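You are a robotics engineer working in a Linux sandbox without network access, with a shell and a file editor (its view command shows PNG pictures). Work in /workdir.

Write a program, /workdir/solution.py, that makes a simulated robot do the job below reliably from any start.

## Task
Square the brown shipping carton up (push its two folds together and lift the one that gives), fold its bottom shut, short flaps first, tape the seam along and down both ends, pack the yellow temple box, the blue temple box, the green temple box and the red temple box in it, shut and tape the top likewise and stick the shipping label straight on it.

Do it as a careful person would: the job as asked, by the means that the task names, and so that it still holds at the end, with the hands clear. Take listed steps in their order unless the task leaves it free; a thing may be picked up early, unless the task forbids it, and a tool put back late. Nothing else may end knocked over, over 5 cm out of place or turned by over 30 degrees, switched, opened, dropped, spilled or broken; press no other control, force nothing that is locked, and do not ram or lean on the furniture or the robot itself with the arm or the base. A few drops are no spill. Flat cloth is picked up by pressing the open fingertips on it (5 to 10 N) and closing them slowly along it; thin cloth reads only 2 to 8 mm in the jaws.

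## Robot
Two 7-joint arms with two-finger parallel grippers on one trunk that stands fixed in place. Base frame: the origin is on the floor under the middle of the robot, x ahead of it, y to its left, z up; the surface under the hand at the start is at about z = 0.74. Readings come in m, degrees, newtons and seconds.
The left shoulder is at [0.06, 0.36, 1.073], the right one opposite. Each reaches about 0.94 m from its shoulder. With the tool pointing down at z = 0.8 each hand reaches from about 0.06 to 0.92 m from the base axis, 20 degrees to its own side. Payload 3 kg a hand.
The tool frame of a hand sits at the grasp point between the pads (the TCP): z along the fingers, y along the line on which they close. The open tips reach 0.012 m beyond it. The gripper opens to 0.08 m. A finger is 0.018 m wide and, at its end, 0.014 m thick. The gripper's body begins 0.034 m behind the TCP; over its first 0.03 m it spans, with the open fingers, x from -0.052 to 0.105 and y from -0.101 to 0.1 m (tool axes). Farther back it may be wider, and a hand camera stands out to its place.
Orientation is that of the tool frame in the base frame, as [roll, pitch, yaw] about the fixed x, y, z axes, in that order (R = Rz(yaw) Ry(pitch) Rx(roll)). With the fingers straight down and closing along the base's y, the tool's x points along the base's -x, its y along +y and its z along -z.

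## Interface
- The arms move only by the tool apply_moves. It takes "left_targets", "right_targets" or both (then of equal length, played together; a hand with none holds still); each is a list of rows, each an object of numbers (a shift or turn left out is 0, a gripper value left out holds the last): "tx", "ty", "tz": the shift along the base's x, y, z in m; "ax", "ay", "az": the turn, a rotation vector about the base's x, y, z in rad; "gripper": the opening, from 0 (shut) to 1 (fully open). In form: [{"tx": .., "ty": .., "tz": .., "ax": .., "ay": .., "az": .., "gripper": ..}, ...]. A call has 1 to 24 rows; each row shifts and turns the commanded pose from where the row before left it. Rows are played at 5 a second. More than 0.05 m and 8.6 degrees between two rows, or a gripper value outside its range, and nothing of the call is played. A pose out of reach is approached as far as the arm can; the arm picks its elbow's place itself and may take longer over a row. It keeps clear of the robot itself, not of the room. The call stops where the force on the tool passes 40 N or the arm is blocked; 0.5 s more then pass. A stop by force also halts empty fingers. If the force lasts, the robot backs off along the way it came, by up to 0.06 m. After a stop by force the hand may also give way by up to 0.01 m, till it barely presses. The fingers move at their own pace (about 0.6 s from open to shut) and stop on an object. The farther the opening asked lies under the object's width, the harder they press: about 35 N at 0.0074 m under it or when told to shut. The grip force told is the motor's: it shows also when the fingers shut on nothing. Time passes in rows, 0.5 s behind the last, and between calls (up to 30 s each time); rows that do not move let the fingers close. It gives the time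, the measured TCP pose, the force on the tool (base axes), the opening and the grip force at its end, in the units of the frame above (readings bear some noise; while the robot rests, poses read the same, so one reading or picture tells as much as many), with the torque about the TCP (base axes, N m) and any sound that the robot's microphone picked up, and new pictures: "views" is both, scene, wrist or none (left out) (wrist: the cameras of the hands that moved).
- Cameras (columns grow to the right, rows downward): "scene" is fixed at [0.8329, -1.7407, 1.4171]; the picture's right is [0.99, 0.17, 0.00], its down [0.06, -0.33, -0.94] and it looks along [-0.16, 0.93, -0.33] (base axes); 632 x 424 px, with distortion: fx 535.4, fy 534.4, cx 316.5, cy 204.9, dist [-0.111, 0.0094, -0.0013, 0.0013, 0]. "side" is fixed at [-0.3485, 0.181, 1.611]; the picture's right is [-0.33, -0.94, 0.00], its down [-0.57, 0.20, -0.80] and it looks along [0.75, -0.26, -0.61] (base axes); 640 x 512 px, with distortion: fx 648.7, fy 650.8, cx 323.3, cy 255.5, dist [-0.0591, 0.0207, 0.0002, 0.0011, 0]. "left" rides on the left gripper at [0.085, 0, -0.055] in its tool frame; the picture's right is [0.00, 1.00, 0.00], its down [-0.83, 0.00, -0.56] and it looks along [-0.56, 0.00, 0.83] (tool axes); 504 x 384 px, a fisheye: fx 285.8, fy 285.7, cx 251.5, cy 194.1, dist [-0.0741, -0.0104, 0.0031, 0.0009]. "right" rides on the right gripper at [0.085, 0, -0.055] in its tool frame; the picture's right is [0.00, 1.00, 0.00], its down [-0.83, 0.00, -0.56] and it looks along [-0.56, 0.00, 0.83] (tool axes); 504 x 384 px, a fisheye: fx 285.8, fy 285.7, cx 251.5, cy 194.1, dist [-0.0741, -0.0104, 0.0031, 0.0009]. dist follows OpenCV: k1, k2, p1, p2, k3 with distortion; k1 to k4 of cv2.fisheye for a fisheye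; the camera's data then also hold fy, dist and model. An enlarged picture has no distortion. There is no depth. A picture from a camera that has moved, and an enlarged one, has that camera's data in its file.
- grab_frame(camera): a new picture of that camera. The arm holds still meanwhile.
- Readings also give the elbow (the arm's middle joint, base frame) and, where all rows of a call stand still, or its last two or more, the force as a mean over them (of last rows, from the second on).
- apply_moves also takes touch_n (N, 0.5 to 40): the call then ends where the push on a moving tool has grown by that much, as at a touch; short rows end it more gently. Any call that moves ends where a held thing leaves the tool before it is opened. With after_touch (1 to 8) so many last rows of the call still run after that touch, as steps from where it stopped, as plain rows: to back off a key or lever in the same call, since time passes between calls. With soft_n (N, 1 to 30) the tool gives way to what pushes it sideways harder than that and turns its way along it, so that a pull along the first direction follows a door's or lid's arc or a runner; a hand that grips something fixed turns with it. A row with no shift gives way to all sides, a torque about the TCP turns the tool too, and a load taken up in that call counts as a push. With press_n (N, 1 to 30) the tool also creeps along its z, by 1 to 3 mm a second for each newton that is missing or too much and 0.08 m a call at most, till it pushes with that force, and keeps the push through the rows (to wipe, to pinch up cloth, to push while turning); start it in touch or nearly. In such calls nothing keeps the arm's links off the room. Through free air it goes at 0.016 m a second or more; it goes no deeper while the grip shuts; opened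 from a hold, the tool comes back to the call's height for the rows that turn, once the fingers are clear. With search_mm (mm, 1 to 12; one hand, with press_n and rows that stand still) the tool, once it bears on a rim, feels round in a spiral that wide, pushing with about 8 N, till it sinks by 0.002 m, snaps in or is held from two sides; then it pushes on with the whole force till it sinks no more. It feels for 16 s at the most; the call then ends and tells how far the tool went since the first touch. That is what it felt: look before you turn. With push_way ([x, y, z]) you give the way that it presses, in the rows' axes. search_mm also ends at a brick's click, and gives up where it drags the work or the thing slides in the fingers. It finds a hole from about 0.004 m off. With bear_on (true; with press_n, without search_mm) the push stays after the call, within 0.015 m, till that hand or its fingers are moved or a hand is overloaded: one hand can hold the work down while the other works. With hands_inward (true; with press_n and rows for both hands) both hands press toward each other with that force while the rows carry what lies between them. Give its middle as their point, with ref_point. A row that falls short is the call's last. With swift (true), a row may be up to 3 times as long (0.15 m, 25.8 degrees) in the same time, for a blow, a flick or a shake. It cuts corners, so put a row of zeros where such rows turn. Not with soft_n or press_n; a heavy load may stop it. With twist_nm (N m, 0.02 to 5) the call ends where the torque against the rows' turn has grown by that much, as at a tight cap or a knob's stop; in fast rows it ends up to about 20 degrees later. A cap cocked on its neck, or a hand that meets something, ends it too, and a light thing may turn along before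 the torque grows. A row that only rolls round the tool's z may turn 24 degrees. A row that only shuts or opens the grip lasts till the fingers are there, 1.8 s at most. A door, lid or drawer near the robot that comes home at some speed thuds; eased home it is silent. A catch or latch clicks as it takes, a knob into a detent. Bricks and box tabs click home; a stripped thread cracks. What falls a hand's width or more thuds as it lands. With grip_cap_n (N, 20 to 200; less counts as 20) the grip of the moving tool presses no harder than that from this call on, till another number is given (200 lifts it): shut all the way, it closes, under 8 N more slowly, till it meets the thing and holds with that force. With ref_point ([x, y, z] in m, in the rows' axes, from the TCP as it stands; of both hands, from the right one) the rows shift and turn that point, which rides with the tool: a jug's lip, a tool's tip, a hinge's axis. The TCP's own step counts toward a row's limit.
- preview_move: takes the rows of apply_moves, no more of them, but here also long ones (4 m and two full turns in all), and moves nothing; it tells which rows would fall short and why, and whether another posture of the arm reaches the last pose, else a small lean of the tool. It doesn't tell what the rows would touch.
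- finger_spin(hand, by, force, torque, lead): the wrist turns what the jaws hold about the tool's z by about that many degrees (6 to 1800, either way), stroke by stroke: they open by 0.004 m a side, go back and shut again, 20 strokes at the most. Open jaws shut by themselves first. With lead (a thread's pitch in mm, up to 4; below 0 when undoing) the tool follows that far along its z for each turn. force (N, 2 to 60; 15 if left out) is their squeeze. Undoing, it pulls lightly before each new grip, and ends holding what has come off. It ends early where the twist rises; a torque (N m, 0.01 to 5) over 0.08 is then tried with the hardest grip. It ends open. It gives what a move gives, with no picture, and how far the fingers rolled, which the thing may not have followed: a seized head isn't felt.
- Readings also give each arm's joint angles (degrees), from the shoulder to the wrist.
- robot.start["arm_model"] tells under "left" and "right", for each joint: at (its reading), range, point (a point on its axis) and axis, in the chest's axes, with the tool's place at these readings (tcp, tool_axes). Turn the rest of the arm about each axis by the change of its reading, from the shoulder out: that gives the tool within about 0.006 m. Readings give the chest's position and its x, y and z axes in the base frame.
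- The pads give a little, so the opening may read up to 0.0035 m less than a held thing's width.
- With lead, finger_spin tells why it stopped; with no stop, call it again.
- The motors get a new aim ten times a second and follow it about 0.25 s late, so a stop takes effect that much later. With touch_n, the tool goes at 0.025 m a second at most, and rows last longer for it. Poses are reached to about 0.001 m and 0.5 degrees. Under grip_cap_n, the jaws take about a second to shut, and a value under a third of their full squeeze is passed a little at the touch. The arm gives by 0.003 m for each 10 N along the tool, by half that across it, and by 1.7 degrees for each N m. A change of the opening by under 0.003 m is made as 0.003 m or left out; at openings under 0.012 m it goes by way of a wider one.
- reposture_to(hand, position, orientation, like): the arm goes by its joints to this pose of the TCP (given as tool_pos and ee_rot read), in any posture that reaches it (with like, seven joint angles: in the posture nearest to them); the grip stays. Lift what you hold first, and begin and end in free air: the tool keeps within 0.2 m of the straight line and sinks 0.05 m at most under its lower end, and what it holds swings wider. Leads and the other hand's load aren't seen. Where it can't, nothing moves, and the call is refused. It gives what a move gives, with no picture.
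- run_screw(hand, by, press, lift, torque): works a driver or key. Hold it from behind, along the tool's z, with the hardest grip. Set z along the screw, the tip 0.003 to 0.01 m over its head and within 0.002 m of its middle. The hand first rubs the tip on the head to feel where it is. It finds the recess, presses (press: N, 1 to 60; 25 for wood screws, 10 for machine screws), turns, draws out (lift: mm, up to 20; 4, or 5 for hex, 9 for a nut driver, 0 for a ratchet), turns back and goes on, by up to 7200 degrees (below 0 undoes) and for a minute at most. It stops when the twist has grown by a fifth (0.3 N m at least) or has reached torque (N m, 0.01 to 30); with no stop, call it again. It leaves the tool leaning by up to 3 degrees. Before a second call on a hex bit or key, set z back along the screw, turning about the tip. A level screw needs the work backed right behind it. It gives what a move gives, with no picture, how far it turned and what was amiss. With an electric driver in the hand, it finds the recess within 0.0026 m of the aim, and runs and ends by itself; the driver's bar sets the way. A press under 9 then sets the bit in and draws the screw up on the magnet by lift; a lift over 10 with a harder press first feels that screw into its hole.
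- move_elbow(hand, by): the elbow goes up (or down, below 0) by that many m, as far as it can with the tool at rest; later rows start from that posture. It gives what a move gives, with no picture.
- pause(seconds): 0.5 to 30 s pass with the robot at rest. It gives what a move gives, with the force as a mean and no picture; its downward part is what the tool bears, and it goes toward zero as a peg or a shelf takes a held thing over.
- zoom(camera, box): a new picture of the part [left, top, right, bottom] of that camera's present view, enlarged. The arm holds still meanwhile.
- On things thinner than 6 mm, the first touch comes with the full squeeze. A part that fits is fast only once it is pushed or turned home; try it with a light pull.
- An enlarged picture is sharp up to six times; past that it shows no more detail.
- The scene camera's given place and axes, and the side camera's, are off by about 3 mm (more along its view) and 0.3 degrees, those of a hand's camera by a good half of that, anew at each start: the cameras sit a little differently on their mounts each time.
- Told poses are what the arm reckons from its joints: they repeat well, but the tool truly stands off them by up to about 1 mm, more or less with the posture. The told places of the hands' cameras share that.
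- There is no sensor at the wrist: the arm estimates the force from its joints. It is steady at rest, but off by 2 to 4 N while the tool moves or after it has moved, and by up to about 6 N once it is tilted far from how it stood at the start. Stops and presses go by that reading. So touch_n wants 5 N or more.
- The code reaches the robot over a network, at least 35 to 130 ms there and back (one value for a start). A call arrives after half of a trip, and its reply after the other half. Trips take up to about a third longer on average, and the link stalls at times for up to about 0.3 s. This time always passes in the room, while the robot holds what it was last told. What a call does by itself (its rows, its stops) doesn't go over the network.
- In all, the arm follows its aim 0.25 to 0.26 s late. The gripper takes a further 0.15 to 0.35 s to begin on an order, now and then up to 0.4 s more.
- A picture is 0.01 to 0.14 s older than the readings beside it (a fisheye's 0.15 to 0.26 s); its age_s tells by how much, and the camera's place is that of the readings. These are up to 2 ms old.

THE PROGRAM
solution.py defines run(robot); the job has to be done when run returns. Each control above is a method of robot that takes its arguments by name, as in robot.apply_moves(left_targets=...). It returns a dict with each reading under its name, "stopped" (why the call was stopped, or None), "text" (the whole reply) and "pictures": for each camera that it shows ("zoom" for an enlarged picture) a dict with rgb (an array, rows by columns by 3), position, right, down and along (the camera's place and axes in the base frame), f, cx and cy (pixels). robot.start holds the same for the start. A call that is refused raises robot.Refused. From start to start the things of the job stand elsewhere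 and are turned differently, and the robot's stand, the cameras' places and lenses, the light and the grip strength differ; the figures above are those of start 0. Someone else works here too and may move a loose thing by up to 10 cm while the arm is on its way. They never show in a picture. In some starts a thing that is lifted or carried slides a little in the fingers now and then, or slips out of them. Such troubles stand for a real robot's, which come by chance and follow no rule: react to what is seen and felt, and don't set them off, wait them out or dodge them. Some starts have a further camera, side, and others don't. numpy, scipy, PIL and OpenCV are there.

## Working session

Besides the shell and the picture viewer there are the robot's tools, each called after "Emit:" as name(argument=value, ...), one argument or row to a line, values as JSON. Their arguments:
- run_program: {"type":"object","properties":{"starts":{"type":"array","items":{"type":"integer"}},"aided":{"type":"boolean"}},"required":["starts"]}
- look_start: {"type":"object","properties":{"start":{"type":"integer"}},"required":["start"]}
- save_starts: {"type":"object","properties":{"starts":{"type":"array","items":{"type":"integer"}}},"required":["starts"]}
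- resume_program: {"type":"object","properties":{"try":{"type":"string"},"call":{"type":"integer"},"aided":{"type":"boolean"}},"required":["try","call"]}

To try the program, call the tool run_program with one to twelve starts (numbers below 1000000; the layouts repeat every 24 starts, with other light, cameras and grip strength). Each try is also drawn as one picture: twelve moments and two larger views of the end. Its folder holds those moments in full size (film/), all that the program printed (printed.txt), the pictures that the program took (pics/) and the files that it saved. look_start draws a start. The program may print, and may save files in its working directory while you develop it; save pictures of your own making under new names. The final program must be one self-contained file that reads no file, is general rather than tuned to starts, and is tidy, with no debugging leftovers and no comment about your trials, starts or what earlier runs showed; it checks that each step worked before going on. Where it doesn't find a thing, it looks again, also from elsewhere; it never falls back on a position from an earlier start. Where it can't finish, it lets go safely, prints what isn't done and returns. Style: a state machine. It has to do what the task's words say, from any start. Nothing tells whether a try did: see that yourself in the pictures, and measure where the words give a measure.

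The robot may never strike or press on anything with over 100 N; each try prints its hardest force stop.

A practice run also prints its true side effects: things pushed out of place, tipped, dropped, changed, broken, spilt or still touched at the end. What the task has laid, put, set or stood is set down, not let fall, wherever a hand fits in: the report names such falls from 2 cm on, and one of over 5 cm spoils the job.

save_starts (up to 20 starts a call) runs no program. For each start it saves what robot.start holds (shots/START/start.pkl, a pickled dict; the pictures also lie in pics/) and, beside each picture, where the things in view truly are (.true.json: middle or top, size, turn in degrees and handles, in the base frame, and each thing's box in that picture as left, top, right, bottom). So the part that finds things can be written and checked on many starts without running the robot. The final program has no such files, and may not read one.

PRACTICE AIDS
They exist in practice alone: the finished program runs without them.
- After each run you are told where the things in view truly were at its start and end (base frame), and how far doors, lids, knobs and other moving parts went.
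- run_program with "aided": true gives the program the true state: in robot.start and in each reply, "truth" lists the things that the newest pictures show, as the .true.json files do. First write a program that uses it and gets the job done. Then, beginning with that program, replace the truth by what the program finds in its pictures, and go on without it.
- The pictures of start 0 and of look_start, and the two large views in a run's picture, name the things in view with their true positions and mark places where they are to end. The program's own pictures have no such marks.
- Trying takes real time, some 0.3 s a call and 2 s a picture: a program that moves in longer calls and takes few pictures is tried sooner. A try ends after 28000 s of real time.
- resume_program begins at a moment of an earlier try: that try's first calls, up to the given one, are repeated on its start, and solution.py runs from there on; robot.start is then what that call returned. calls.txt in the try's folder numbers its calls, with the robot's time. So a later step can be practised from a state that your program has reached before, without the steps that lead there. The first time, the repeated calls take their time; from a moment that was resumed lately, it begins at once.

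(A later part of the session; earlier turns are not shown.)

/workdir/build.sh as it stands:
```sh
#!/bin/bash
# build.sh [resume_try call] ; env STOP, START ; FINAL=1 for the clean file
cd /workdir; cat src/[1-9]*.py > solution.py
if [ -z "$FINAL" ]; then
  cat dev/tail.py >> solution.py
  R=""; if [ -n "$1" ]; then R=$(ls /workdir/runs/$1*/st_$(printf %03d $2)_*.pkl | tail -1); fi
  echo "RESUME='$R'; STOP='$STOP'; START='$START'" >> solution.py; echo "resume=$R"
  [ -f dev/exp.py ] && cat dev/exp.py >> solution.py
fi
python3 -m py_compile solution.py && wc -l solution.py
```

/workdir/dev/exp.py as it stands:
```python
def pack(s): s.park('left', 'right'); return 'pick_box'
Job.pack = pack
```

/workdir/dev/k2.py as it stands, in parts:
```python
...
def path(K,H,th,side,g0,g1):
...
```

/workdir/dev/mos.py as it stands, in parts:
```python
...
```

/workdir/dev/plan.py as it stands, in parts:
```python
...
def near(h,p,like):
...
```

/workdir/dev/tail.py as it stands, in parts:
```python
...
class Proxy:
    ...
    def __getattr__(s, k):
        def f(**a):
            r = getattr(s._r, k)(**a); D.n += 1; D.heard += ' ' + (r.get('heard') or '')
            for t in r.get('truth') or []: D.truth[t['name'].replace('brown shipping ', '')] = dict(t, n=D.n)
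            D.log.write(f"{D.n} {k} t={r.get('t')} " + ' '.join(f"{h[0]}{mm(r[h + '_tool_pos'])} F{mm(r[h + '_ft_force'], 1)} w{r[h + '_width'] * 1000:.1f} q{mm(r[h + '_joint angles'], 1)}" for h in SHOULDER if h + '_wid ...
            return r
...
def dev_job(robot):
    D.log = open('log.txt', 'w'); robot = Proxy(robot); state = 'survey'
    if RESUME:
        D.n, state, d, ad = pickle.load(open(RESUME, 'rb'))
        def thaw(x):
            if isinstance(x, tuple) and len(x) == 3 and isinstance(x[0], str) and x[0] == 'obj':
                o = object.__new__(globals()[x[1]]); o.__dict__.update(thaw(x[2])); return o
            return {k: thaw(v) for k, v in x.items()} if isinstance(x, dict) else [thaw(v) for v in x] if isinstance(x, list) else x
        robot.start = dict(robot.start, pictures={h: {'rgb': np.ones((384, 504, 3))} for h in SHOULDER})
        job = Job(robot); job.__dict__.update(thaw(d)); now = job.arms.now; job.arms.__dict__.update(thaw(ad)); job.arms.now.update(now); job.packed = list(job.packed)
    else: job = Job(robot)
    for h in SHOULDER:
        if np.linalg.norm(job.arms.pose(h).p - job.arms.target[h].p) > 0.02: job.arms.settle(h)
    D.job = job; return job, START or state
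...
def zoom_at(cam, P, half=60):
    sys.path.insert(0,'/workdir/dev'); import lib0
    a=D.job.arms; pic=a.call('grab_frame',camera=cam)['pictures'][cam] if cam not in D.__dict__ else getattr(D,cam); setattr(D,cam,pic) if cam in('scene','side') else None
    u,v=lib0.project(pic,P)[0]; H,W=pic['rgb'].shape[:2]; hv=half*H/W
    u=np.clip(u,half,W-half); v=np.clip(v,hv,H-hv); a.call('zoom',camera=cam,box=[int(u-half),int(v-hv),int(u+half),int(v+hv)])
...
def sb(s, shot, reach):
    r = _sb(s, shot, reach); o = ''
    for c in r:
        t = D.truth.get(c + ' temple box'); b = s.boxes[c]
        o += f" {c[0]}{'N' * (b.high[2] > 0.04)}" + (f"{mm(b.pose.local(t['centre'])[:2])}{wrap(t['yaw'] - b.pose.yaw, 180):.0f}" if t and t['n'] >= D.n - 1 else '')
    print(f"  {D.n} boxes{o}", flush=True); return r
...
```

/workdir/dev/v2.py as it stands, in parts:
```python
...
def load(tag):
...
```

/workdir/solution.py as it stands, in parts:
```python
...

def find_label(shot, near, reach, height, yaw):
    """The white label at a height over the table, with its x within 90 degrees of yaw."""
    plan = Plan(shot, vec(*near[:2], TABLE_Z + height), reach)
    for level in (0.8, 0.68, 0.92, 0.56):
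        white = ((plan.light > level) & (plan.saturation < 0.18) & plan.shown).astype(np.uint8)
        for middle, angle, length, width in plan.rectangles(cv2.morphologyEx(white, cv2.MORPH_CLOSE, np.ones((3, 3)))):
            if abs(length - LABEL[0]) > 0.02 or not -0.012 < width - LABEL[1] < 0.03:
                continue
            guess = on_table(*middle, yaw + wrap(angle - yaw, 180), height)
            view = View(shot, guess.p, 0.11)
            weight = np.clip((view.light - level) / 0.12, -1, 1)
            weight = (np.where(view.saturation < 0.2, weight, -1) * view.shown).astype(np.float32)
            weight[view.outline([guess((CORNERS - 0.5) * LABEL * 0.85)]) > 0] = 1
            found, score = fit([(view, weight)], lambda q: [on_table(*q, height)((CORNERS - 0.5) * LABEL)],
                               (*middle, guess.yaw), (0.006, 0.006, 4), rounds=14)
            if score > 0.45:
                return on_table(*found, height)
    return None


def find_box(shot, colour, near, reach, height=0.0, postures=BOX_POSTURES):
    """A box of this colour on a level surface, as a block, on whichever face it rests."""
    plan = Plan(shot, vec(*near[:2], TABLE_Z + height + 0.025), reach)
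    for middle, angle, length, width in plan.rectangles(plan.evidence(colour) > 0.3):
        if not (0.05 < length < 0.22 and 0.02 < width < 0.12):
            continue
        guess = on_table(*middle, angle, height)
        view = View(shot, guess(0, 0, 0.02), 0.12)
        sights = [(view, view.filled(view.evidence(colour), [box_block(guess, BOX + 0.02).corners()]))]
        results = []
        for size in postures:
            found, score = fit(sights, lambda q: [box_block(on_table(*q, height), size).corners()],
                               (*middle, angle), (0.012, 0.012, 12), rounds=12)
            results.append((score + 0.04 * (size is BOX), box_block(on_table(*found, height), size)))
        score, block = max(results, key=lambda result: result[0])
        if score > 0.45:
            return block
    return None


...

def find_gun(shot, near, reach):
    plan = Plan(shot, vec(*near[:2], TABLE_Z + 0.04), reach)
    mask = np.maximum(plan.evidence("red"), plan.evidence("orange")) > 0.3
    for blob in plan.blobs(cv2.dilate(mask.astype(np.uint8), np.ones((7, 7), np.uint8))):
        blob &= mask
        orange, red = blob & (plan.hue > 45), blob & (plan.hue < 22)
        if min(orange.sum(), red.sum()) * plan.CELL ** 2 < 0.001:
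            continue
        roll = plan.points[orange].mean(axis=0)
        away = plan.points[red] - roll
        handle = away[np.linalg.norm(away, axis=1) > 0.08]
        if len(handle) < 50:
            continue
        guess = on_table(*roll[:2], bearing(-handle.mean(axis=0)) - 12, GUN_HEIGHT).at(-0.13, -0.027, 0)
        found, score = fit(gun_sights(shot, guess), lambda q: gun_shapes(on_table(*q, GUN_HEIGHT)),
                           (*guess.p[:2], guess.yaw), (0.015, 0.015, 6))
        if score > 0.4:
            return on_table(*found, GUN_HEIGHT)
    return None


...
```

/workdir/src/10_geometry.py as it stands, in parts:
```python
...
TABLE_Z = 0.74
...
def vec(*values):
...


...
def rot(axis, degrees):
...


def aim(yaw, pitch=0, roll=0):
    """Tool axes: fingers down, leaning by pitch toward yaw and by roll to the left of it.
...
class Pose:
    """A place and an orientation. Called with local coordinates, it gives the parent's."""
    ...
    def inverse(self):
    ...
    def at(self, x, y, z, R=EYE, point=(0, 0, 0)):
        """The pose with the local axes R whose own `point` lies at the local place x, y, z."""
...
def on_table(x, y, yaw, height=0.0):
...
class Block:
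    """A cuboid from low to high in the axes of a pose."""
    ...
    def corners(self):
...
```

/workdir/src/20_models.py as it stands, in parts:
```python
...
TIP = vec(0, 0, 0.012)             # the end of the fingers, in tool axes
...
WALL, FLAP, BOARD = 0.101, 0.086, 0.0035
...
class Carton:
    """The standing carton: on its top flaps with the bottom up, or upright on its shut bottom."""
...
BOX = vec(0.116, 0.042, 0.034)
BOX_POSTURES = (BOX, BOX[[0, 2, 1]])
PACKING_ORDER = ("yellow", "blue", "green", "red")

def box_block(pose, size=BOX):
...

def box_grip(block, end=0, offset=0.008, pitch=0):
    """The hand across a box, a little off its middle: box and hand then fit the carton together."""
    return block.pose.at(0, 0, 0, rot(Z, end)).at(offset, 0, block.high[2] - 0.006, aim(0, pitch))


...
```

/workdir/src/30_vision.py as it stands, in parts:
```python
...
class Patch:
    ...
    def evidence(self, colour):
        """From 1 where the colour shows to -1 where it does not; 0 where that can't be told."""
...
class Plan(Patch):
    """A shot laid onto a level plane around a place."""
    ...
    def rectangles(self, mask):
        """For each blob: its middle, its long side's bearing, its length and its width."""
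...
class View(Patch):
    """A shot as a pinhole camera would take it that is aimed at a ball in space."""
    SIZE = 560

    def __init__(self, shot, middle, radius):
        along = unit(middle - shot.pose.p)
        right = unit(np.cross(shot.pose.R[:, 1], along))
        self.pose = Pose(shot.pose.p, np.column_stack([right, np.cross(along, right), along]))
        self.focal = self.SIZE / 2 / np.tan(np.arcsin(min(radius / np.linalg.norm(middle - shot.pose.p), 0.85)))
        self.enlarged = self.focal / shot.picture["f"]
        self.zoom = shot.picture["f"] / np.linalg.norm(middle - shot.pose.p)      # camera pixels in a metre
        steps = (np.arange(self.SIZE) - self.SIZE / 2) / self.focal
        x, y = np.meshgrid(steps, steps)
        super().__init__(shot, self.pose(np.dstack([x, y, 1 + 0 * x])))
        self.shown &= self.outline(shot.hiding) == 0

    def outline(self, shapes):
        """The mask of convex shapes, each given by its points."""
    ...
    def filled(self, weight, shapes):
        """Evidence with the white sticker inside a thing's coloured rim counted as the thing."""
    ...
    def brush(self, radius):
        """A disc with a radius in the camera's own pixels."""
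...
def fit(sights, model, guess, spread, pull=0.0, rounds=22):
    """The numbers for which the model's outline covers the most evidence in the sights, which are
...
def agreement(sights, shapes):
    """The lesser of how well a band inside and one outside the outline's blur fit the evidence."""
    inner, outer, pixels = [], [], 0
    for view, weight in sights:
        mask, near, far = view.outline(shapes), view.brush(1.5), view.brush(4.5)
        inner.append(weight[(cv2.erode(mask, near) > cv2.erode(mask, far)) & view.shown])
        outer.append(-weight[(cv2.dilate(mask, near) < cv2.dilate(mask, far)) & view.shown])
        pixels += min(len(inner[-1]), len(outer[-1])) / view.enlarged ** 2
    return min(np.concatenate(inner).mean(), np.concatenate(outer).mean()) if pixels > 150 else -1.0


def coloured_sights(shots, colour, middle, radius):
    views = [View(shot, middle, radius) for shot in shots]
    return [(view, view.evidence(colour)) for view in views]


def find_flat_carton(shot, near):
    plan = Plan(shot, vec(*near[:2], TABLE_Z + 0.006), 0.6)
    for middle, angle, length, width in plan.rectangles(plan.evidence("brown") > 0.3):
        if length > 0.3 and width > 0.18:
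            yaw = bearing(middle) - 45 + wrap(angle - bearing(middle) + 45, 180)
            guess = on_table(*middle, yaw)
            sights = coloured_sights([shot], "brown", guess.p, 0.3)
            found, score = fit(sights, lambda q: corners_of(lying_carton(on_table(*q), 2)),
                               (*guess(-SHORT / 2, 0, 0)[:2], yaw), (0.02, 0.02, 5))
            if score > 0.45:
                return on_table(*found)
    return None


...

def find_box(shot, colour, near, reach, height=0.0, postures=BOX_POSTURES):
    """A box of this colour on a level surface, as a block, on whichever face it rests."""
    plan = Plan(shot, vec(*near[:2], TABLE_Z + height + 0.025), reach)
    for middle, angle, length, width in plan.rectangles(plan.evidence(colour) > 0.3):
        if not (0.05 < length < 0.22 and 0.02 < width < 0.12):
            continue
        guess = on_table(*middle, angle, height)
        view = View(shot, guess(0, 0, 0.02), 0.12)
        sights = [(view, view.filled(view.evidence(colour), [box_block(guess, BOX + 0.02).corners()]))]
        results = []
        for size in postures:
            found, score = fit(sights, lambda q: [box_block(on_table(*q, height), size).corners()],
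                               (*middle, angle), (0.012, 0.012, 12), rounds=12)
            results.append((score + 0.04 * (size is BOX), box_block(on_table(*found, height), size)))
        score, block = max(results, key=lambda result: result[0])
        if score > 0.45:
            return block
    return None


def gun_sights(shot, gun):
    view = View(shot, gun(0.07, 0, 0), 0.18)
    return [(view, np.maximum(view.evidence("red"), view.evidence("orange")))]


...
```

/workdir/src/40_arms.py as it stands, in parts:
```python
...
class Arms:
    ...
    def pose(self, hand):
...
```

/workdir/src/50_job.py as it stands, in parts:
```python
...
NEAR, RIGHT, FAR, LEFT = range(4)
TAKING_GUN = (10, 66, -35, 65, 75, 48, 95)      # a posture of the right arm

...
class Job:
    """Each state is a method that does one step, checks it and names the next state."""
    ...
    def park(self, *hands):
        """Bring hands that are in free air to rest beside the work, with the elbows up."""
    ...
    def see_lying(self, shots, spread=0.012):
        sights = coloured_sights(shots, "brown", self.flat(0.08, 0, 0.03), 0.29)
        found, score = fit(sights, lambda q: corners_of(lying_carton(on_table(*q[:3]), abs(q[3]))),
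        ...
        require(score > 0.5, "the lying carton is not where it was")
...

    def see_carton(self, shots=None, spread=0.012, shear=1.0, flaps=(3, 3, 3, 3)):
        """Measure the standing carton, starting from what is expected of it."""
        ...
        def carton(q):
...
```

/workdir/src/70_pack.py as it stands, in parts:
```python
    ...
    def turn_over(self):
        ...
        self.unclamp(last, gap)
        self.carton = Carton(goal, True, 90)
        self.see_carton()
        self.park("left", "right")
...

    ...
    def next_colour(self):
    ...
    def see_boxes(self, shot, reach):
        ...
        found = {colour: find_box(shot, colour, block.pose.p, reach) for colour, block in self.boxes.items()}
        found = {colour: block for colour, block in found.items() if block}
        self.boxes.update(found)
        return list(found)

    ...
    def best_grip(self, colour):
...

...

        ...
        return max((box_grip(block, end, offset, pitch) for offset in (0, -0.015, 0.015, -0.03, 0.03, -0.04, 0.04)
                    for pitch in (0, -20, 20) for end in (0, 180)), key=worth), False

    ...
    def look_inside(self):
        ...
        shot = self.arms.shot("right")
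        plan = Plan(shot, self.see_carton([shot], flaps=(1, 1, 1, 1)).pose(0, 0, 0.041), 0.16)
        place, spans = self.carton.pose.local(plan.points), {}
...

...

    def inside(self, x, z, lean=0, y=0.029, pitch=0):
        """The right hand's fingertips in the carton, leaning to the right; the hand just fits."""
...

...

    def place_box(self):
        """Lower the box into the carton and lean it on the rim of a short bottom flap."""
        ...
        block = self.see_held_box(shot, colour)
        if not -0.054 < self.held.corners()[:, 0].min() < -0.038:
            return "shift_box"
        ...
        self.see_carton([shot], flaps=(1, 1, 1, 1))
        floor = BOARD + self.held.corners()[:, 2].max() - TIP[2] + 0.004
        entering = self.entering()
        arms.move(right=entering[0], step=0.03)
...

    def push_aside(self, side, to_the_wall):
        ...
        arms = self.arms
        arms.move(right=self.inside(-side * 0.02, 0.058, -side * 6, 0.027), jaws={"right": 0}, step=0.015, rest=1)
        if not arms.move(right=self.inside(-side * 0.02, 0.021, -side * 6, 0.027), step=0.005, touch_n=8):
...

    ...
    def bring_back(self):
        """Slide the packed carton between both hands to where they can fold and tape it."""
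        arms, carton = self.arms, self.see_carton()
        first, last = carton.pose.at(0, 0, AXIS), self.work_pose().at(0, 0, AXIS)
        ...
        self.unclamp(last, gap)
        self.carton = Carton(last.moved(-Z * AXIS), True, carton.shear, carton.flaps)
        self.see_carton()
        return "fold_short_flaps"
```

```bash
cd /workdir; sed -i "s/{'N' \* (b.high\[2\] > 0.04)}/{'N' * int(b.high[2] > 0.04)}/" dev/tail.py
cat > dev/mock.py <<'EOF'
"smoke test: python3 dev/mock.py  (runs solution.py as built, with a fake robot; checks are switched off)"
import os,sys,pickle,numpy as np,tempfile
sys.path.insert(0,'/workdir/dev'); import kin
from scipy.spatial.transform import Rotation as Ro
G={}; exec(compile(open('/workdir/solution.py').read(),'solution.py','exec'),G); os.chdir(tempfile.mkdtemp())
st=pickle.load(open('/workdir/shots/4/start.pkl','rb')); pic0=st['pictures']['right']
class R:
    class Refused(Exception): pass
    def __init__(s):
        s.start=dict(st)
        if G['RESUME']: s.start.update(pickle.load(open(G['RESUME'],'rb'))[3]['now'])
        s.now={k:v for k,v in s.start.items() if k not in('pictures','truth')}; s.rows=0
    def rep(s,**k): return dict(s.now,stopped=None,text='',heard='rip rip rip snap',**k)
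    def apply_moves(s,left_targets=None,right_targets=None,**o):
        s.rows+=len(left_targets or right_targets)+3; s.now['t']=s.rows*0.2
        for h,rows in(('left',left_targets),('right',right_targets)):
            for r in rows or []:
                g=lambda k:np.array([r.get(k+a,0) for a in 'xyz']); assert np.linalg.norm(g('t'))<0.05 and np.linalg.norm(g('a'))<0.15
                s.now[h+'_tool_pos']=np.array(s.now[h+'_tool_pos'])+g('t'); Q=Ro.from_rotvec(g('a'))*Ro.from_euler('xyz',s.now[h+'_ee_rot'],degrees=True); s.now[h+'_ee_rot']=Q.as_euler('xyz',degrees=True)
                if 'gripper' in r: s.now[h+'_width']=r['gripper']*0.08
                s.now[h+'_ft_force']=np.random.randn(3)*30
            if rows and not len(kin.iks(h,s.now[h+'_tool_pos'],Q.as_matrix())): print('   UNREACHABLE',h,s.now[h+'_tool_pos'])
        return s.rep()
    def reposture_to(s,hand,position,orientation,like): s.now[hand+'_tool_pos']=position; s.now[hand+'_ee_rot']=orientation; return s.rep()
    def grab_frame(s,camera):
        if camera not in('left','right'): return s.rep(pictures=st['pictures'])
        Q=Ro.from_euler('xyz',s.now[camera+'_ee_rot'],degrees=True).as_matrix()
        return s.rep(pictures={camera:dict(pic0,position=s.now[camera+'_tool_pos']+Q@[.085,0,-.055],right=Q@[0,1,0],down=Q@[-.83,0,-.56],along=Q@[-.56,0,.83])})
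    def __getattr__(s,k): return lambda **a: s.rep()
G['require']=lambda *a: None
G['_fit']=lambda sights,model,guess,*a,**k:(np.array(guess,float),0.9)
G['find_box']=lambda shot,c,near,*a,**k: G['D'].job.boxes.get(c)
G['find_gun']=lambda *a,**k: G['D'].job.gun
G['find_label']=lambda *a,**k: G['D'].job.label
G['Job'].bear_on=lambda *a: None
G['run'](R())
EOF
STOP=fold_short_flaps ./build.sh 056 170; python3 dev/mock.py 2>&1 | tail -40 | cut -c1-150;  STOP=bring_back ./build.sh 056 170
```

```text
resume=/workdir/runs/056_start4/st_170_pack.pkl
1568 solution.py
170 pack t=360 real=0
172 pick_box t=360 real=0
  174 boxes y b g r
  176 boxes y b g r
180 place_box t=10 real=0
  183 held c[8 0 11] tilt0 s0.90 w0 
  183 see d[0 0] y-80.5 sh92 fl[1 0 4 3] s0.90
  197 see d[0 0] y-80.5 sh92 fl[1 0 4 3] s0.90
  197 inside  | true 
197 pick_box t=40 real=0
  199 boxes b g r
  201 boxes b g r
205 place_box t=53 real=1
  208 held c[8 0 11] tilt0 s0.90 w0 
  208 see d[0 0] y-80.5 sh92 fl[1 0 4 3] s0.90
  222 see d[0 0] y-80.5 sh92 fl[1 0 4 3] s0.90
  222 inside  | true 
222 pick_box t=86 real=1
  224 boxes g r
  226 boxes g r
230 place_box t=99 real=1
  233 held c[8 -0 11] tilt0 s0.90 w0 
  233 see d[0 0] y-80.5 sh92 fl[1 0 4 3] s0.90
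  246 see d[0 0] y-80.5 sh92 fl[1 0 4 3] s0.90
  246 inside  | true 
246 pick_box t=130 real=2
  248 boxes r
  250 boxes r
254 place_box t=141 real=2
  257 held c[8 0 11] tilt-0 s0.90 w0 
  257 see d[0 0] y-80.5 sh92 fl[1 0 4 3] s0.90
  266 see d[0 0] y-80.5 sh92 fl[1 0 4 3] s0.90
  266 inside  | true 
266 bring_back t=164 real=2
  269 see d[0 0] y-80.5 sh92 fl[1 0 4 3] s0.90
  280 see d[0 0] y-59.9 sh92 fl[1 0 4 3] s0.90
280 end fold_short_flaps real=3
resume=/workdir/runs/056_start4/st_170_pack.pkl
1568 solution.py
```

Emit:
resume_program(
  try="056_start4",
  call=170,
  aided=true,
)

```text
start 4: the program ran to its end; ended at 409 s after 21 calls; force stops 0; side effects: ship carton back top is still touched; picture: runs/058_start4/film.png
truly, at the start (base frame, m): brown shipping carton middle [0.63, -0.195, 0.742], turned -51.0 degrees; yellow temple box middle [0.438, -0.14, 0.757], turned 46.0 degrees; brown shipping carton inside top [0.595, -0.223, 0.828], turned -51.0 degrees; blue temple box middle [0.366, -0.04, 0.757], turned 153.0 degrees; green temple box middle [0.527, -0.033, 0.757], turned 39.0 degrees; red temple box middle [0.476, 0.018, 0.757], turned -125.0 degrees; shipping label middle [0.616, 0.08, 0.815], turned -42.0 degrees; brown shipping carton front bottom flap middle [0.556, -0.254, 0.742], turned to 0.0 degrees (shut 90.0, open 0.0); brown shipping carton left bottom flap middle [0.538, -0.224, 0.749], turned to 0.0 degrees (shut 90.0, open 0.0); brown shipping carton back bottom flap middle [0.663, -0.386, 0.752], turned to 0.0 degrees (shut 90.0, open 0.0); brown shipping carton right bottom flap middle [0.688, -0.411, 0.745], turned to -0.0 degrees (shut 90.0, open 0.0); label feeder middle [0.633, 0.099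, 0.777], turned -42.0 degrees; brown shipping carton left wall middle [0.608, -0.168, 0.749], turned to 2.0 degrees (shut 90.0, open 0.0); brown shipping carton back wall middle [0.736, -0.328, 0.752], turned to 178.0 degrees (shut 90.0, open 0.0); brown shipping carton right wall middle [0.758, -0.355, 0.745], turned to 2.0 degrees (shut 90.0, open 0.0); brown shipping carton left top flap middle [0.678, -0.111, 0.749], turned to 0.0 degrees (shut 90.0, open 0.0)
truly, at the end (base frame, m): brown shipping carton middle [0.749, -0.303, 0.792], turned -80.0 degrees; yellow temple box middle [0.679, -0.29, 0.763], turned 10.0 degrees; brown shipping carton inside top [0.664, -0.318, 0.748], turned -80.0 degrees; blue temple box middle [0.366, -0.04, 0.757], turned 153.0 degrees; green temple box middle [0.527, -0.033, 0.757], turned 39.0 degrees; red temple box middle [0.476, 0.018, 0.757], turned -125.0 degrees; shipping label middle [0.616, 0.08, 0.815], turned -42.0 degrees; brown shipping carton front bottom flap middle [0.707, -0.31, 0.742], turned to 90.1 degrees (shut 90.0, open 0.0); brown shipping carton right bottom flap middle [0.676, -0.399, 0.746], turned to 89.8 degrees (shut 90.0, open 0.0); brown shipping carton back bottom flap middle [0.622, -0.331, 0.742], turned to 90.0 degrees (shut 90.0, open 0.0); brown shipping carton left bottom flap middle [0.652, -0.243, 0.746], turned to 89.8 degrees (shut 90.0, open 0.0); brown shipping carton right wall middle [0.685, -0.441, 0.792], turned to 87.8 degrees (shut 90.0, open 0.0); brown shipping carton front top flap middle [0.75, -0.303, 0.886], turned to -0.6 degrees (shut 90.0, open 0.0); brown shipping carton back wall middle [0.579, -0.339, 0.792], turned to 92.2 degrees (shut 90.0, open 0.0); brown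 shipping carton left wall middle [0.643, -0.201, 0.792], turned to 87.8 degrees (shut 90.0, open 0.0); brown shipping carton right top flap middle [0.685, -0.44, 0.882], turned to 0.6 degrees (shut 90.0, open 0.0)
truly, parts that move: brown shipping carton front bottom flap turns from 90 (shut) to 0 (open) degrees: 0 at the start, 0 to 90.2 on the way, 90.1 at the end; brown shipping carton left bottom flap turns from 90 (shut) to 0 (open) degrees: 0 at the start, 0 to 89.9 on the way, 89.8 at the end; brown shipping carton back bottom flap turns from 90 (shut) to 0 (open) degrees: 0 at the start, 0 to 90 on the way, 90 at the end; brown shipping carton right bottom flap turns from 90 (shut) to 0 (open) degrees: -0 at the start, -0 to 89.9 on the way, 89.8 at the end; brown shipping carton left wall turns from 90 (shut) to 0 (open) degrees: 2 at the start, 2 to 87.8 on the way, 87.8 at the end; brown shipping carton back wall turns from 90 (shut) to 0 (open) degrees: 178 at the start, 92.2 to 178 on the way, 92.2 at the end; brown shipping carton right wall turns from 90 (shut) to 0 (open) degrees: 2 at the start, 2 to 87.8 on the way, 87.8 at the end; brown shipping carton left top flap turns from 90 (shut) to 0 (open) degrees: 0 at the start, -1 to 0 on the way, -1 at the end
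170 pack t=361 real=0
172 pick_box t=366 real=3
  174 boxes y[-0 -0]-0 b[1 -1]-1 g[1 -0]0 rN[-149 -271]-15
  176 boxes y[-0 -0]-0 b[-0 -1]-0 r[-168 -110]-62
180 place_box t=380 real=17
  183 held c[8 0 12] tilt-0 s0.86 w42 true[8 -1 12]
  183 see d[0 2] y-80.6 sh92 fl[1 0 4 3] s0.70 err[3 -4] -0.4 Kb90 Fb90 Lb90 Lw88 
191 TROUBLE stopped in row 8 (right hand): the arm was blocked (forearm on something outside); the commanded pose is now the measured one ['place_box:1403', 'push_aside:1412', 'move:622']
  191  Kb90 Fb90 Lb90 Lw88 Rb90  l[-629 -262 400] F[1 -0 1] w80 e0 r[19 32 44] F[0 1 3] w0 e0
```

```bash
cd /workdir/runs/058_start4; ls pics | grep png; ls film; tail -9 log.txt; python3 /workdir/dev/mos.py /workdir/dev/m.png 3 504 $(ls pics/*right*.png) $(ls film/* | tail -3)
```

```text
212_right.png
216_right.png
218_right.png
226_right.png
00_361s.png
01_361s.png
02_380s.png
03_380s.png
04_380s.png
05_380s.png
06_402s.png
07_402s.png
08_402s.png
09_402s.png
10_409s.png
11_409s.png
183 grab_frame t=None   
184 apply_moves t=390.5 r[679 -314 987] F[3 -0 -2] w42.0 q[-12 23 18 100 -8 67 -0]  
185 apply_moves t=396.0 r[690 -313 879] F[2 1 -1] w42.0 q[-10 33 16 101 -11 56 2]  
186 apply_moves t=399.2 r[686 -290 822] F[1 -0 0] w42.0 q[-15 37 21 108 -4 38 -4]  
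187 apply_moves t=401.8 r[687 -291 777] F[2 0 -1] w42.0 q[-14 42 19 106 -5 35 -4]  
188 apply_moves t=403.4 r[687 -291 777] F[3 0 2] w50.0 q[-14 42 19 107 -5 34 -4]  
189 apply_moves t=404.6 r[686 -293 810] F[2 -1 2] w50.0 q[-13 38 19 108 -6 36 -3]  
190 apply_moves t=406.6 r[691 -332 811] F[2 1 2] w0.0 q[-4 36 8 108 -18 36 7]  
191 apply_moves t=409.1 r[697 -330 784] F[1 -0 3] w0.0 q[-4 40 7 107 -19 33 8]  stopped in row 8 (right hand): the arm was blocked (forearm on something outside); the commanded pose is now the measured one
```

View /workdir/dev/m.png

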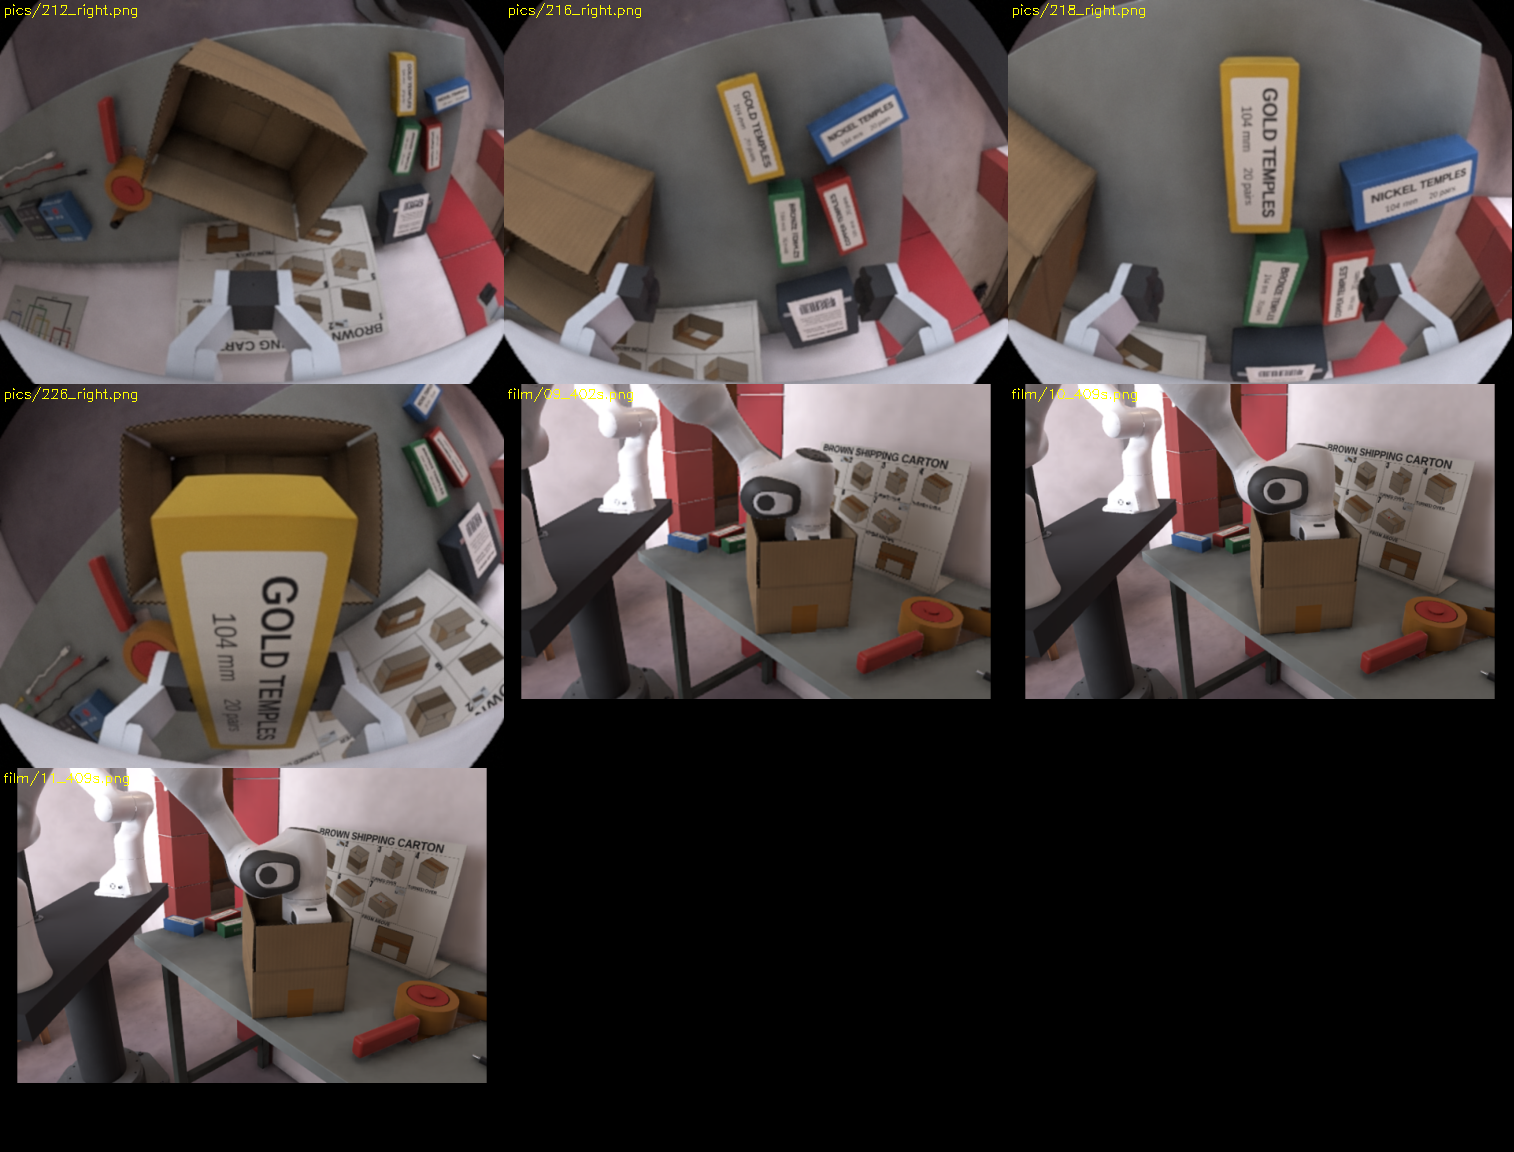

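```bash
cd /workdir; python3 - <<'EOF'
p='/workdir/src/30_vision.py'; s=open(p).read()
old=s[s.index("def find_box("):s.index("def gun_sights")]
new='''def find_box(shot, colour, near, reach, postures=BOX_POSTURES):
    """The box of this colour on the table, as a block, on whichever face it rests."""
    plan, results = Plan(shot, vec(*near[:2], TABLE_Z + 0.025), reach), []
    for middle, angle, length, width in plan.rectangles(plan.evidence(colour) > 0.3):
        if not (0.05 < length < 0.22 and 0.02 < width < 0.12):
            continue
        guess = on_table(*middle, angle)
        view = View(shot, guess(0, 0, 0.02), 0.12)
        sights = [(view, view.filled(view.evidence(colour), [box_block(guess, BOX + 0.02).corners()]))]
        for size in postures:
            found, score = fit(sights, lambda q: [box_block(on_table(*q), size).corners()],
                               (*middle, angle), (0.012, 0.012, 12), rounds=12)
            block = box_block(on_table(*found), size)
            if score > 0.55 and view.shown[view.outline([block.corners()]) > 0].mean() > 0.85:
                results.append((score + 0.04 * (size is BOX) - 0.5 * np.linalg.norm(middle - near[:2]), block))
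    return max(results, key=lambda result: result[0])[1] if results else None


'''
s=s.replace(old,new); open(p,'w').write(s)
p='/workdir/src/20_models.py'; s=open(p).read()
s=s.replace("offset=0.008, pitch=0):","offset=0.002, pitch=PACKING_PITCH):").replace('''    """The hand across a box, a little off its middle: box and hand then fit the carton together."""
''','')
s=s.replace('''PACKING_ORDER = (''','''PACKING_PITCH = -7                 # leaning so, the hand fits the carton and its wrist clears the flaps
PACKING_ORDER = (''')
open(p,'w').write(s)
p='/workdir/src/70_pack.py'; s=open(p).read()
old=s[s.index("    def inside(self"):s.index("    def place_box")]
new='''    def inside(self, x, z, lean=0, y=0.021):
        """The right hand's fingertips in the carton, leaning to the right."""
        return self.carton.pose.at(x, y, z, rot(Y, -lean) @ aim(90, PACKING_PITCH), TIP)

    def entering(self):
        """The way in between the flaps: the hand's back goes first and makes room for its camera."""
        return [self.inside(0, self.carton.crease + FLAP + z, 0, y) for y, z in
                ((0.016, 0.04), (0.016, -0.055), (0.026, -0.062), (0.026, -0.078), (0.021, -0.09))]

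'''
s=s.replace(old,new)
s=s.replace(", 0.027)",")").replace("-0.054 < self.held.corners()[:, 0].min() < -0.038","-0.063 < (self.held.corners() @ rot(Y, -PACKING_PITCH).T)[:, 0].min() < -0.046")
s=s.replace('''        floor = BOARD + self.held.corners()[:, 2].max() - TIP[2] + 0.004
''','''        floor = 2 * BOARD + TABLE_Z - self.inside(0, 0)(self.held.corners())[:, 2].min()
''')
s=s.replace("flaps=(1, 1, 1, 1)","flaps=UNBENT")
s=s.replace('''        self.carton = Carton(goal, True, 90)
        self.see_carton()''','''        self.carton = Carton(goal, True, 180 - carton.shear)
        self.see_carton(flaps=UNBENT)''')
s=s.replace("arms, carton = self.arms, self.see_carton()","arms, carton = self.arms, self.see_carton(flaps=UNBENT)").replace('''carton.shear, carton.flaps)
        self.see_carton()''','''carton.shear)
        self.see_carton(flaps=UNBENT)''')
s=s.replace("for pitch in (0, -20, 20)","for pitch in (0, -20, 20)")
s=s.replace('''found = {colour: block for colour, block in found.items() if block}''','''found = {colour: block for colour, block in found.items()
                 if block and np.linalg.norm(block.pose.p - self.boxes[colour].pose.p) < (reach * 1.5 if colour == self.next_colour() else 0.13)}''')
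open(p,'w').write(s)
p='/workdir/src/50_job.py'; s=open(p).read()
s=s.replace('''TAKING_GUN =''','''UNBENT = (0.3, 0.3, 0.3, 0.3)                   # how far flaps that were never folded may lean
TAKING_GUN =''')
open(p,'w').write(s)
EOF
cat > dev/exp.py <<'EOF'
def pack(s): s.park('left', 'right'); s.carton.flaps[:] = 0; return 'pick_box'
Job.pack = pack
EOF
python3 - <<'EOF'
exec(open("/workdir/dev/vt.py").read())
b=box_block(Pose()); g=box_grip(b); h=Block(g.inverse()@b.pose,b.low,b.high); print((h.corners()@rot(Y,-PACKING_PITCH).T).round(4)[[0,7]],(h.corners()@rot(Y,PACKING_PITCH).T).round(4)[[0,7]])
EOF
cat dev/vb.py | head -30
```

```text
[[ 0.06  -0.021  0.028]
 [-0.056  0.021 -0.006]] [[ 0.0514 -0.021   0.0417]
 [-0.0529  0.021  -0.0194]]
exec(open('/workdir/dev/vt.py').read())
from multiprocessing import Pool
def one(s):
    tr=truth(s); o=f'{s:2d} '; E=[]
    for h in('left','right'):
        sh=shot0(s,h)
        for c in PACKING_ORDER:
            t=tr.get(c+' temple box')
            if not t: continue
            P=Pose(t['centre'],rot(Z,t['yaw']))((CORNERS-.5)*BOX)
            if not sh.colours_at(P[None])[1].all(): continue
            LOG.clear(); b=find_box(sh,c,vec(*t['centre'][:2],0),0.3,postures=[BOX])
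            if b: e=b.pose.local(t['centre'])[:2]*1000; o+=f"{h[0]}{c[0]} {LOG[-1][2][1]:.2f} {np.hypot(*e):.0f}mm {wrap(t['yaw']-b.pose.yaw,180):.0f}d | "
            else: o+=f"{h[0]}{c[0]} MISS {[round(l[2][1],2) for l in LOG]} | "
    return o
if __name__=='__main__':
    for o in Pool(2).map(one,range(24)): print(o)
```

```bash
cd /workdir; export OMP_NUM_THREADS=1; python3 dev/vb.py | tr '|' '\n' | awk '/MISS/{print; m++} !/MISS/&&/mm/{n++} END{print n,m}'; STOP=bring_back ./build.sh 056 170; python3 dev/mock.py 2>&1 | tail -2
```

```text
 rb MISS [np.float32(0.45)] 
101 1
resume=/workdir/runs/056_start4/st_170_pack.pkl
1567 solution.py
  266 inside  | true 
266 end bring_back real=2
```

Emit:
resume_program(
  try="056_start4",
  call=170,
  aided=true,
)

```text
start 4: the program ran to its end; ended at 387 s after 13 calls; force stops 0; side effects: ship yellow is still touched; picture: runs/059_start4/film.png
truly, at the start (base frame, m): brown shipping carton middle [0.63, -0.195, 0.742], turned -51.0 degrees; yellow temple box middle [0.438, -0.14, 0.757], turned 46.0 degrees; brown shipping carton inside top [0.595, -0.223, 0.828], turned -51.0 degrees; blue temple box middle [0.366, -0.04, 0.757], turned 153.0 degrees; green temple box middle [0.527, -0.033, 0.757], turned 39.0 degrees; red temple box middle [0.476, 0.018, 0.757], turned -125.0 degrees; shipping label middle [0.616, 0.08, 0.815], turned -42.0 degrees; brown shipping carton front bottom flap middle [0.556, -0.254, 0.742], turned to 0.0 degrees (shut 90.0, open 0.0); brown shipping carton left bottom flap middle [0.538, -0.224, 0.749], turned to 0.0 degrees (shut 90.0, open 0.0); brown shipping carton back bottom flap middle [0.663, -0.386, 0.752], turned to 0.0 degrees (shut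 90.0, open 0.0); brown shipping carton right bottom flap middle [0.688, -0.411, 0.745], turned to -0.0 degrees (shut 90.0, open 0.0); label feeder middle [0.633, 0.099, 0.777], turned -42.0 degrees; brown shipping carton left wall middle [0.608, -0.168, 0.749], turned to 2.0 degrees (shut 90.0, open 0.0); brown shipping carton back wall middle [0.736, -0.328, 0.752], turned to 178.0 degrees (shut 90.0, open 0.0); brown shipping carton right wall middle [0.758, -0.355, 0.745], turned to 2.0 degrees (shut 90.0, open 0.0); brown shipping carton left top flap middle [0.678, -0.111, 0.749], turned to 0.0 degrees (shut 90.0, open 0.0)
truly, at the end (base frame, m): brown shipping carton middle [0.744, -0.304, 0.792], turned -81.0 degrees; yellow temple box middle [0.716, -0.309, 1.08], turned 10.0 degrees; blue temple box middle [0.366, -0.04, 0.757], turned 153.0 degrees; green temple box middle [0.527, -0.033, 0.757], turned 39.0 degrees; red temple box middle [0.476, 0.018, 0.757], turned -125.0 degrees; shipping label middle [0.616, 0.08, 0.815], turned -42.0 degrees; brown shipping carton front top flap middle [0.744, -0.304, 0.886], turned to 0.7 degrees (shut 90.0, open 0.0); brown shipping carton left top flap middle [0.64, -0.2, 0.882], turned to -1.0 degrees (shut 90.0, open 0.0); brown shipping carton right top flap middle [0.679, -0.44, 0.882], turned to 0.6 degrees (shut 90.0, open 0.0); brown shipping carton back top flap middle [0.575, -0.337, 0.886], turned to 1.1 degrees (shut 90.0, open 0.0); brown shipping carton left wall middle [0.64, -0.2, 0.792], turned to 87.8 degrees (shut 90.0, open 0.0); brown shipping carton right wall middle [0.679, -0.441, 0.792], turned to 87.8 degrees (shut 90.0, open 0.0); brown shipping carton back wall middle [0.574, -0.337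, 0.793], turned to 92.2 degrees (shut 90.0, open 0.0); brown shipping carton front bottom flap middle [0.702, -0.311, 0.742], turned to 90.2 degrees (shut 90.0, open 0.0); carton leaflet middle [0.88, -0.097, 0.888], turned -47.0 degrees; brown shipping carton left bottom flap middle [0.648, -0.243, 0.746], turned to 89.9 degrees (shut 90.0, open 0.0)
truly, parts that move: brown shipping carton front bottom flap turns from 90 (shut) to 0 (open) degrees: 0 at the start, 0 to 90.2 on the way, 90.2 at the end; brown shipping carton left bottom flap turns from 90 (shut) to 0 (open) degrees: 0 at the start, 0 to 89.9 on the way, 89.9 at the end; brown shipping carton back bottom flap turns from 90 (shut) to 0 (open) degrees: 0 at the start, 0 to 89.9 on the way, 89.9 at the end; brown shipping carton right bottom flap turns from 90 (shut) to 0 (open) degrees: -0 at the start, -0 to 89.9 on the way, 89.9 at the end; brown shipping carton left wall turns from 90 (shut) to 0 (open) degrees: 2 at the start, 2 to 87.8 on the way, 87.8 at the end; brown shipping carton back wall turns from 90 (shut) to 0 (open) degrees: 178 at the start, 92.2 to 178 on the way, 92.2 at the end; brown shipping carton right wall turns from 90 (shut) to 0 (open) degrees: 2 at the start, 2 to 87.8 on the way, 87.8 at the end; brown shipping carton left top flap turns from 90 (shut) to 0 (open) degrees: 0 at the start, -1 to 0 on the way, -1 at the end
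170 pack t=361 real=0
172 pick_box t=366 real=3
  174 boxes y[-0 -0]-0 b[1 -1]-1 r[1 0]1
  176 boxes y[-0 -1]-0 b[-1 -2]-0
180 place_box t=382 real=20
  183 held c[1 0 12] tilt6 s0.86 w42 true[-0 -0 11]
  183 see d[0 0] y-80.5 sh92 fl[0 0 0 0] s0.13 err[3 -2] -0.5 Kb90 Fb90 Lb90 Lw88 
183 TROUBLE the standing carton is not where it was ['place_box:1392', 'see:1472', 'see_carton:751']
  183  Kb90 Fb90 Lb90 Lw88  l[-629 -260 400] F[2 0 -1] w80 e1 r[1 60 351] F[-0 3 -2] w42 e1
```

```bash
cd /workdir/runs/059_start4; ls fit_183*; python3 /workdir/dev/mos.py /workdir/dev/m.png 4 400 $(ls pics/*right*.png | tail -1) fit_183*; ls fit_174*
```

```text
fit_183_018.jpg
fit_183_019.jpg
fit_183_020.jpg
fit_174_002.jpg
fit_174_003.jpg
fit_174_004.jpg
fit_174_005.jpg
fit_174_006.jpg
fit_174_007.jpg
fit_174_008.jpg
fit_174_009.jpg
fit_174_010.jpg
fit_174_011.jpg
```

View /workdir/dev/m.png

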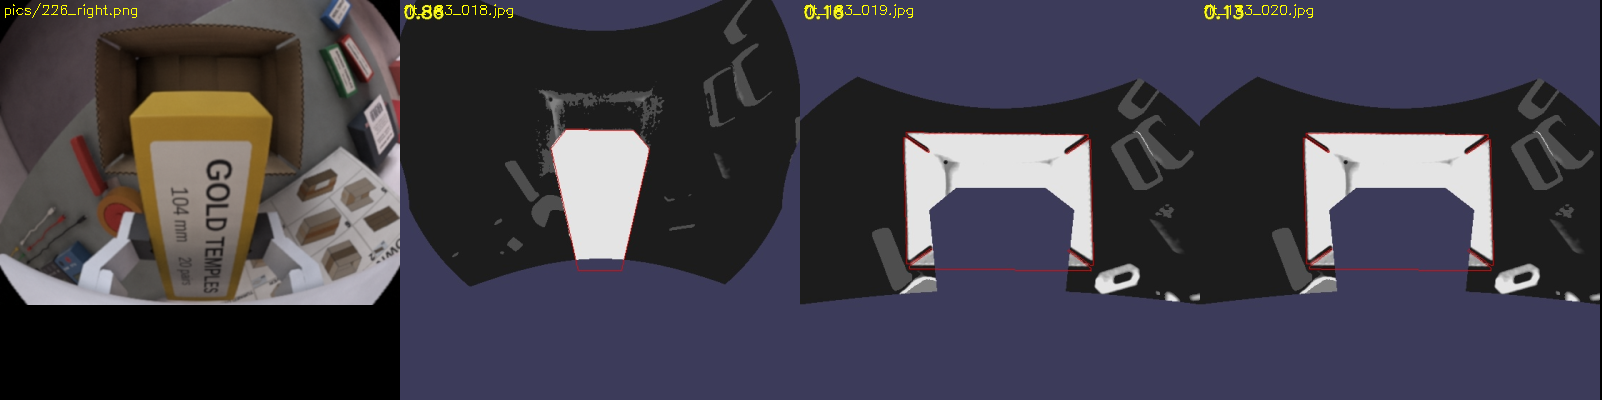

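View /workdir/runs/059_start4/fit_183_019.jpg

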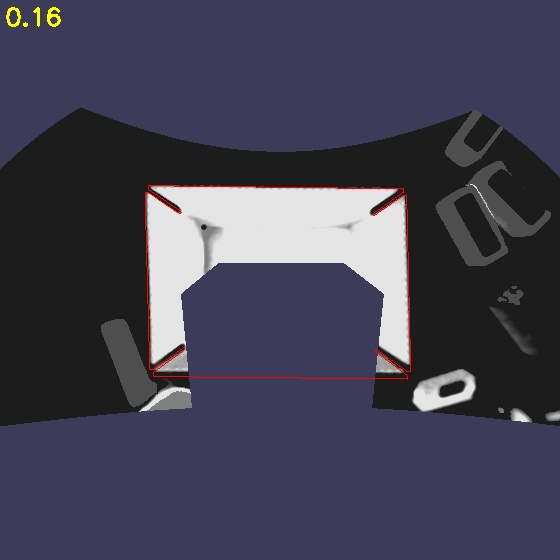

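```bash
cd /workdir; python3 - <<'EOF'
p='/workdir/src/30_vision.py'; s=open(p).read()
s=s.replace('''    SIZE = 560

    def __init__(self, shot, middle, radius):
''','''    SIZE = 560

    def __init__(self, shot, middle, radius, rim=0.0):
''')
s=s.replace('''# camera pixels in a metre
''','''# camera pixels in a metre
        self.blur = max(1.5, rim * self.zoom)      # an outline can't be told within so many of them
''')
s=s.replace("view.brush(1.5), view.brush(4.5)","view.brush(view.blur), view.brush(view.blur + 3)")
s=s.replace('''def coloured_sights(shots, colour, middle, radius):
    views = [View(shot, middle, radius) for shot in shots]
    return [(view, view.evidence(colour)) for view in views]''','''def carton_sights(shots, middle, radius):
    views = [View(shot, middle, radius, BOARD) for shot in shots]      # the board's cut edges are dark
    return [(view, view.evidence("brown")) for view in views]''')
s=s.replace('coloured_sights([shot], "brown", ','carton_sights([shot], ')
open(p,'w').write(s)
p='/workdir/src/50_job.py'; s=open(p).read()
s=s.replace('coloured_sights(shots, "brown", ','carton_sights(shots, ')
open(p,'w').write(s)
p='/workdir/src/70_pack.py'; s=open(p).read()
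s=s.replace("Carton(goal, True, 180 - carton.shear)","Carton(goal, True, 180 - carton.shear, (1.3,) * 4)").replace("True, carton.shear)","True, carton.shear, carton.flaps)")
open(p,'w').write(s)
EOF
sed -i 's/flaps\[:\] = 0/flaps[:] = 1.3/' dev/exp.py;  STOP=bring_back ./build.sh 056 170; python3 dev/mock.py 2>&1 | tail -1
```

```text
resume=/workdir/runs/056_start4/st_170_pack.pkl
1568 solution.py
266 end bring_back real=3
```

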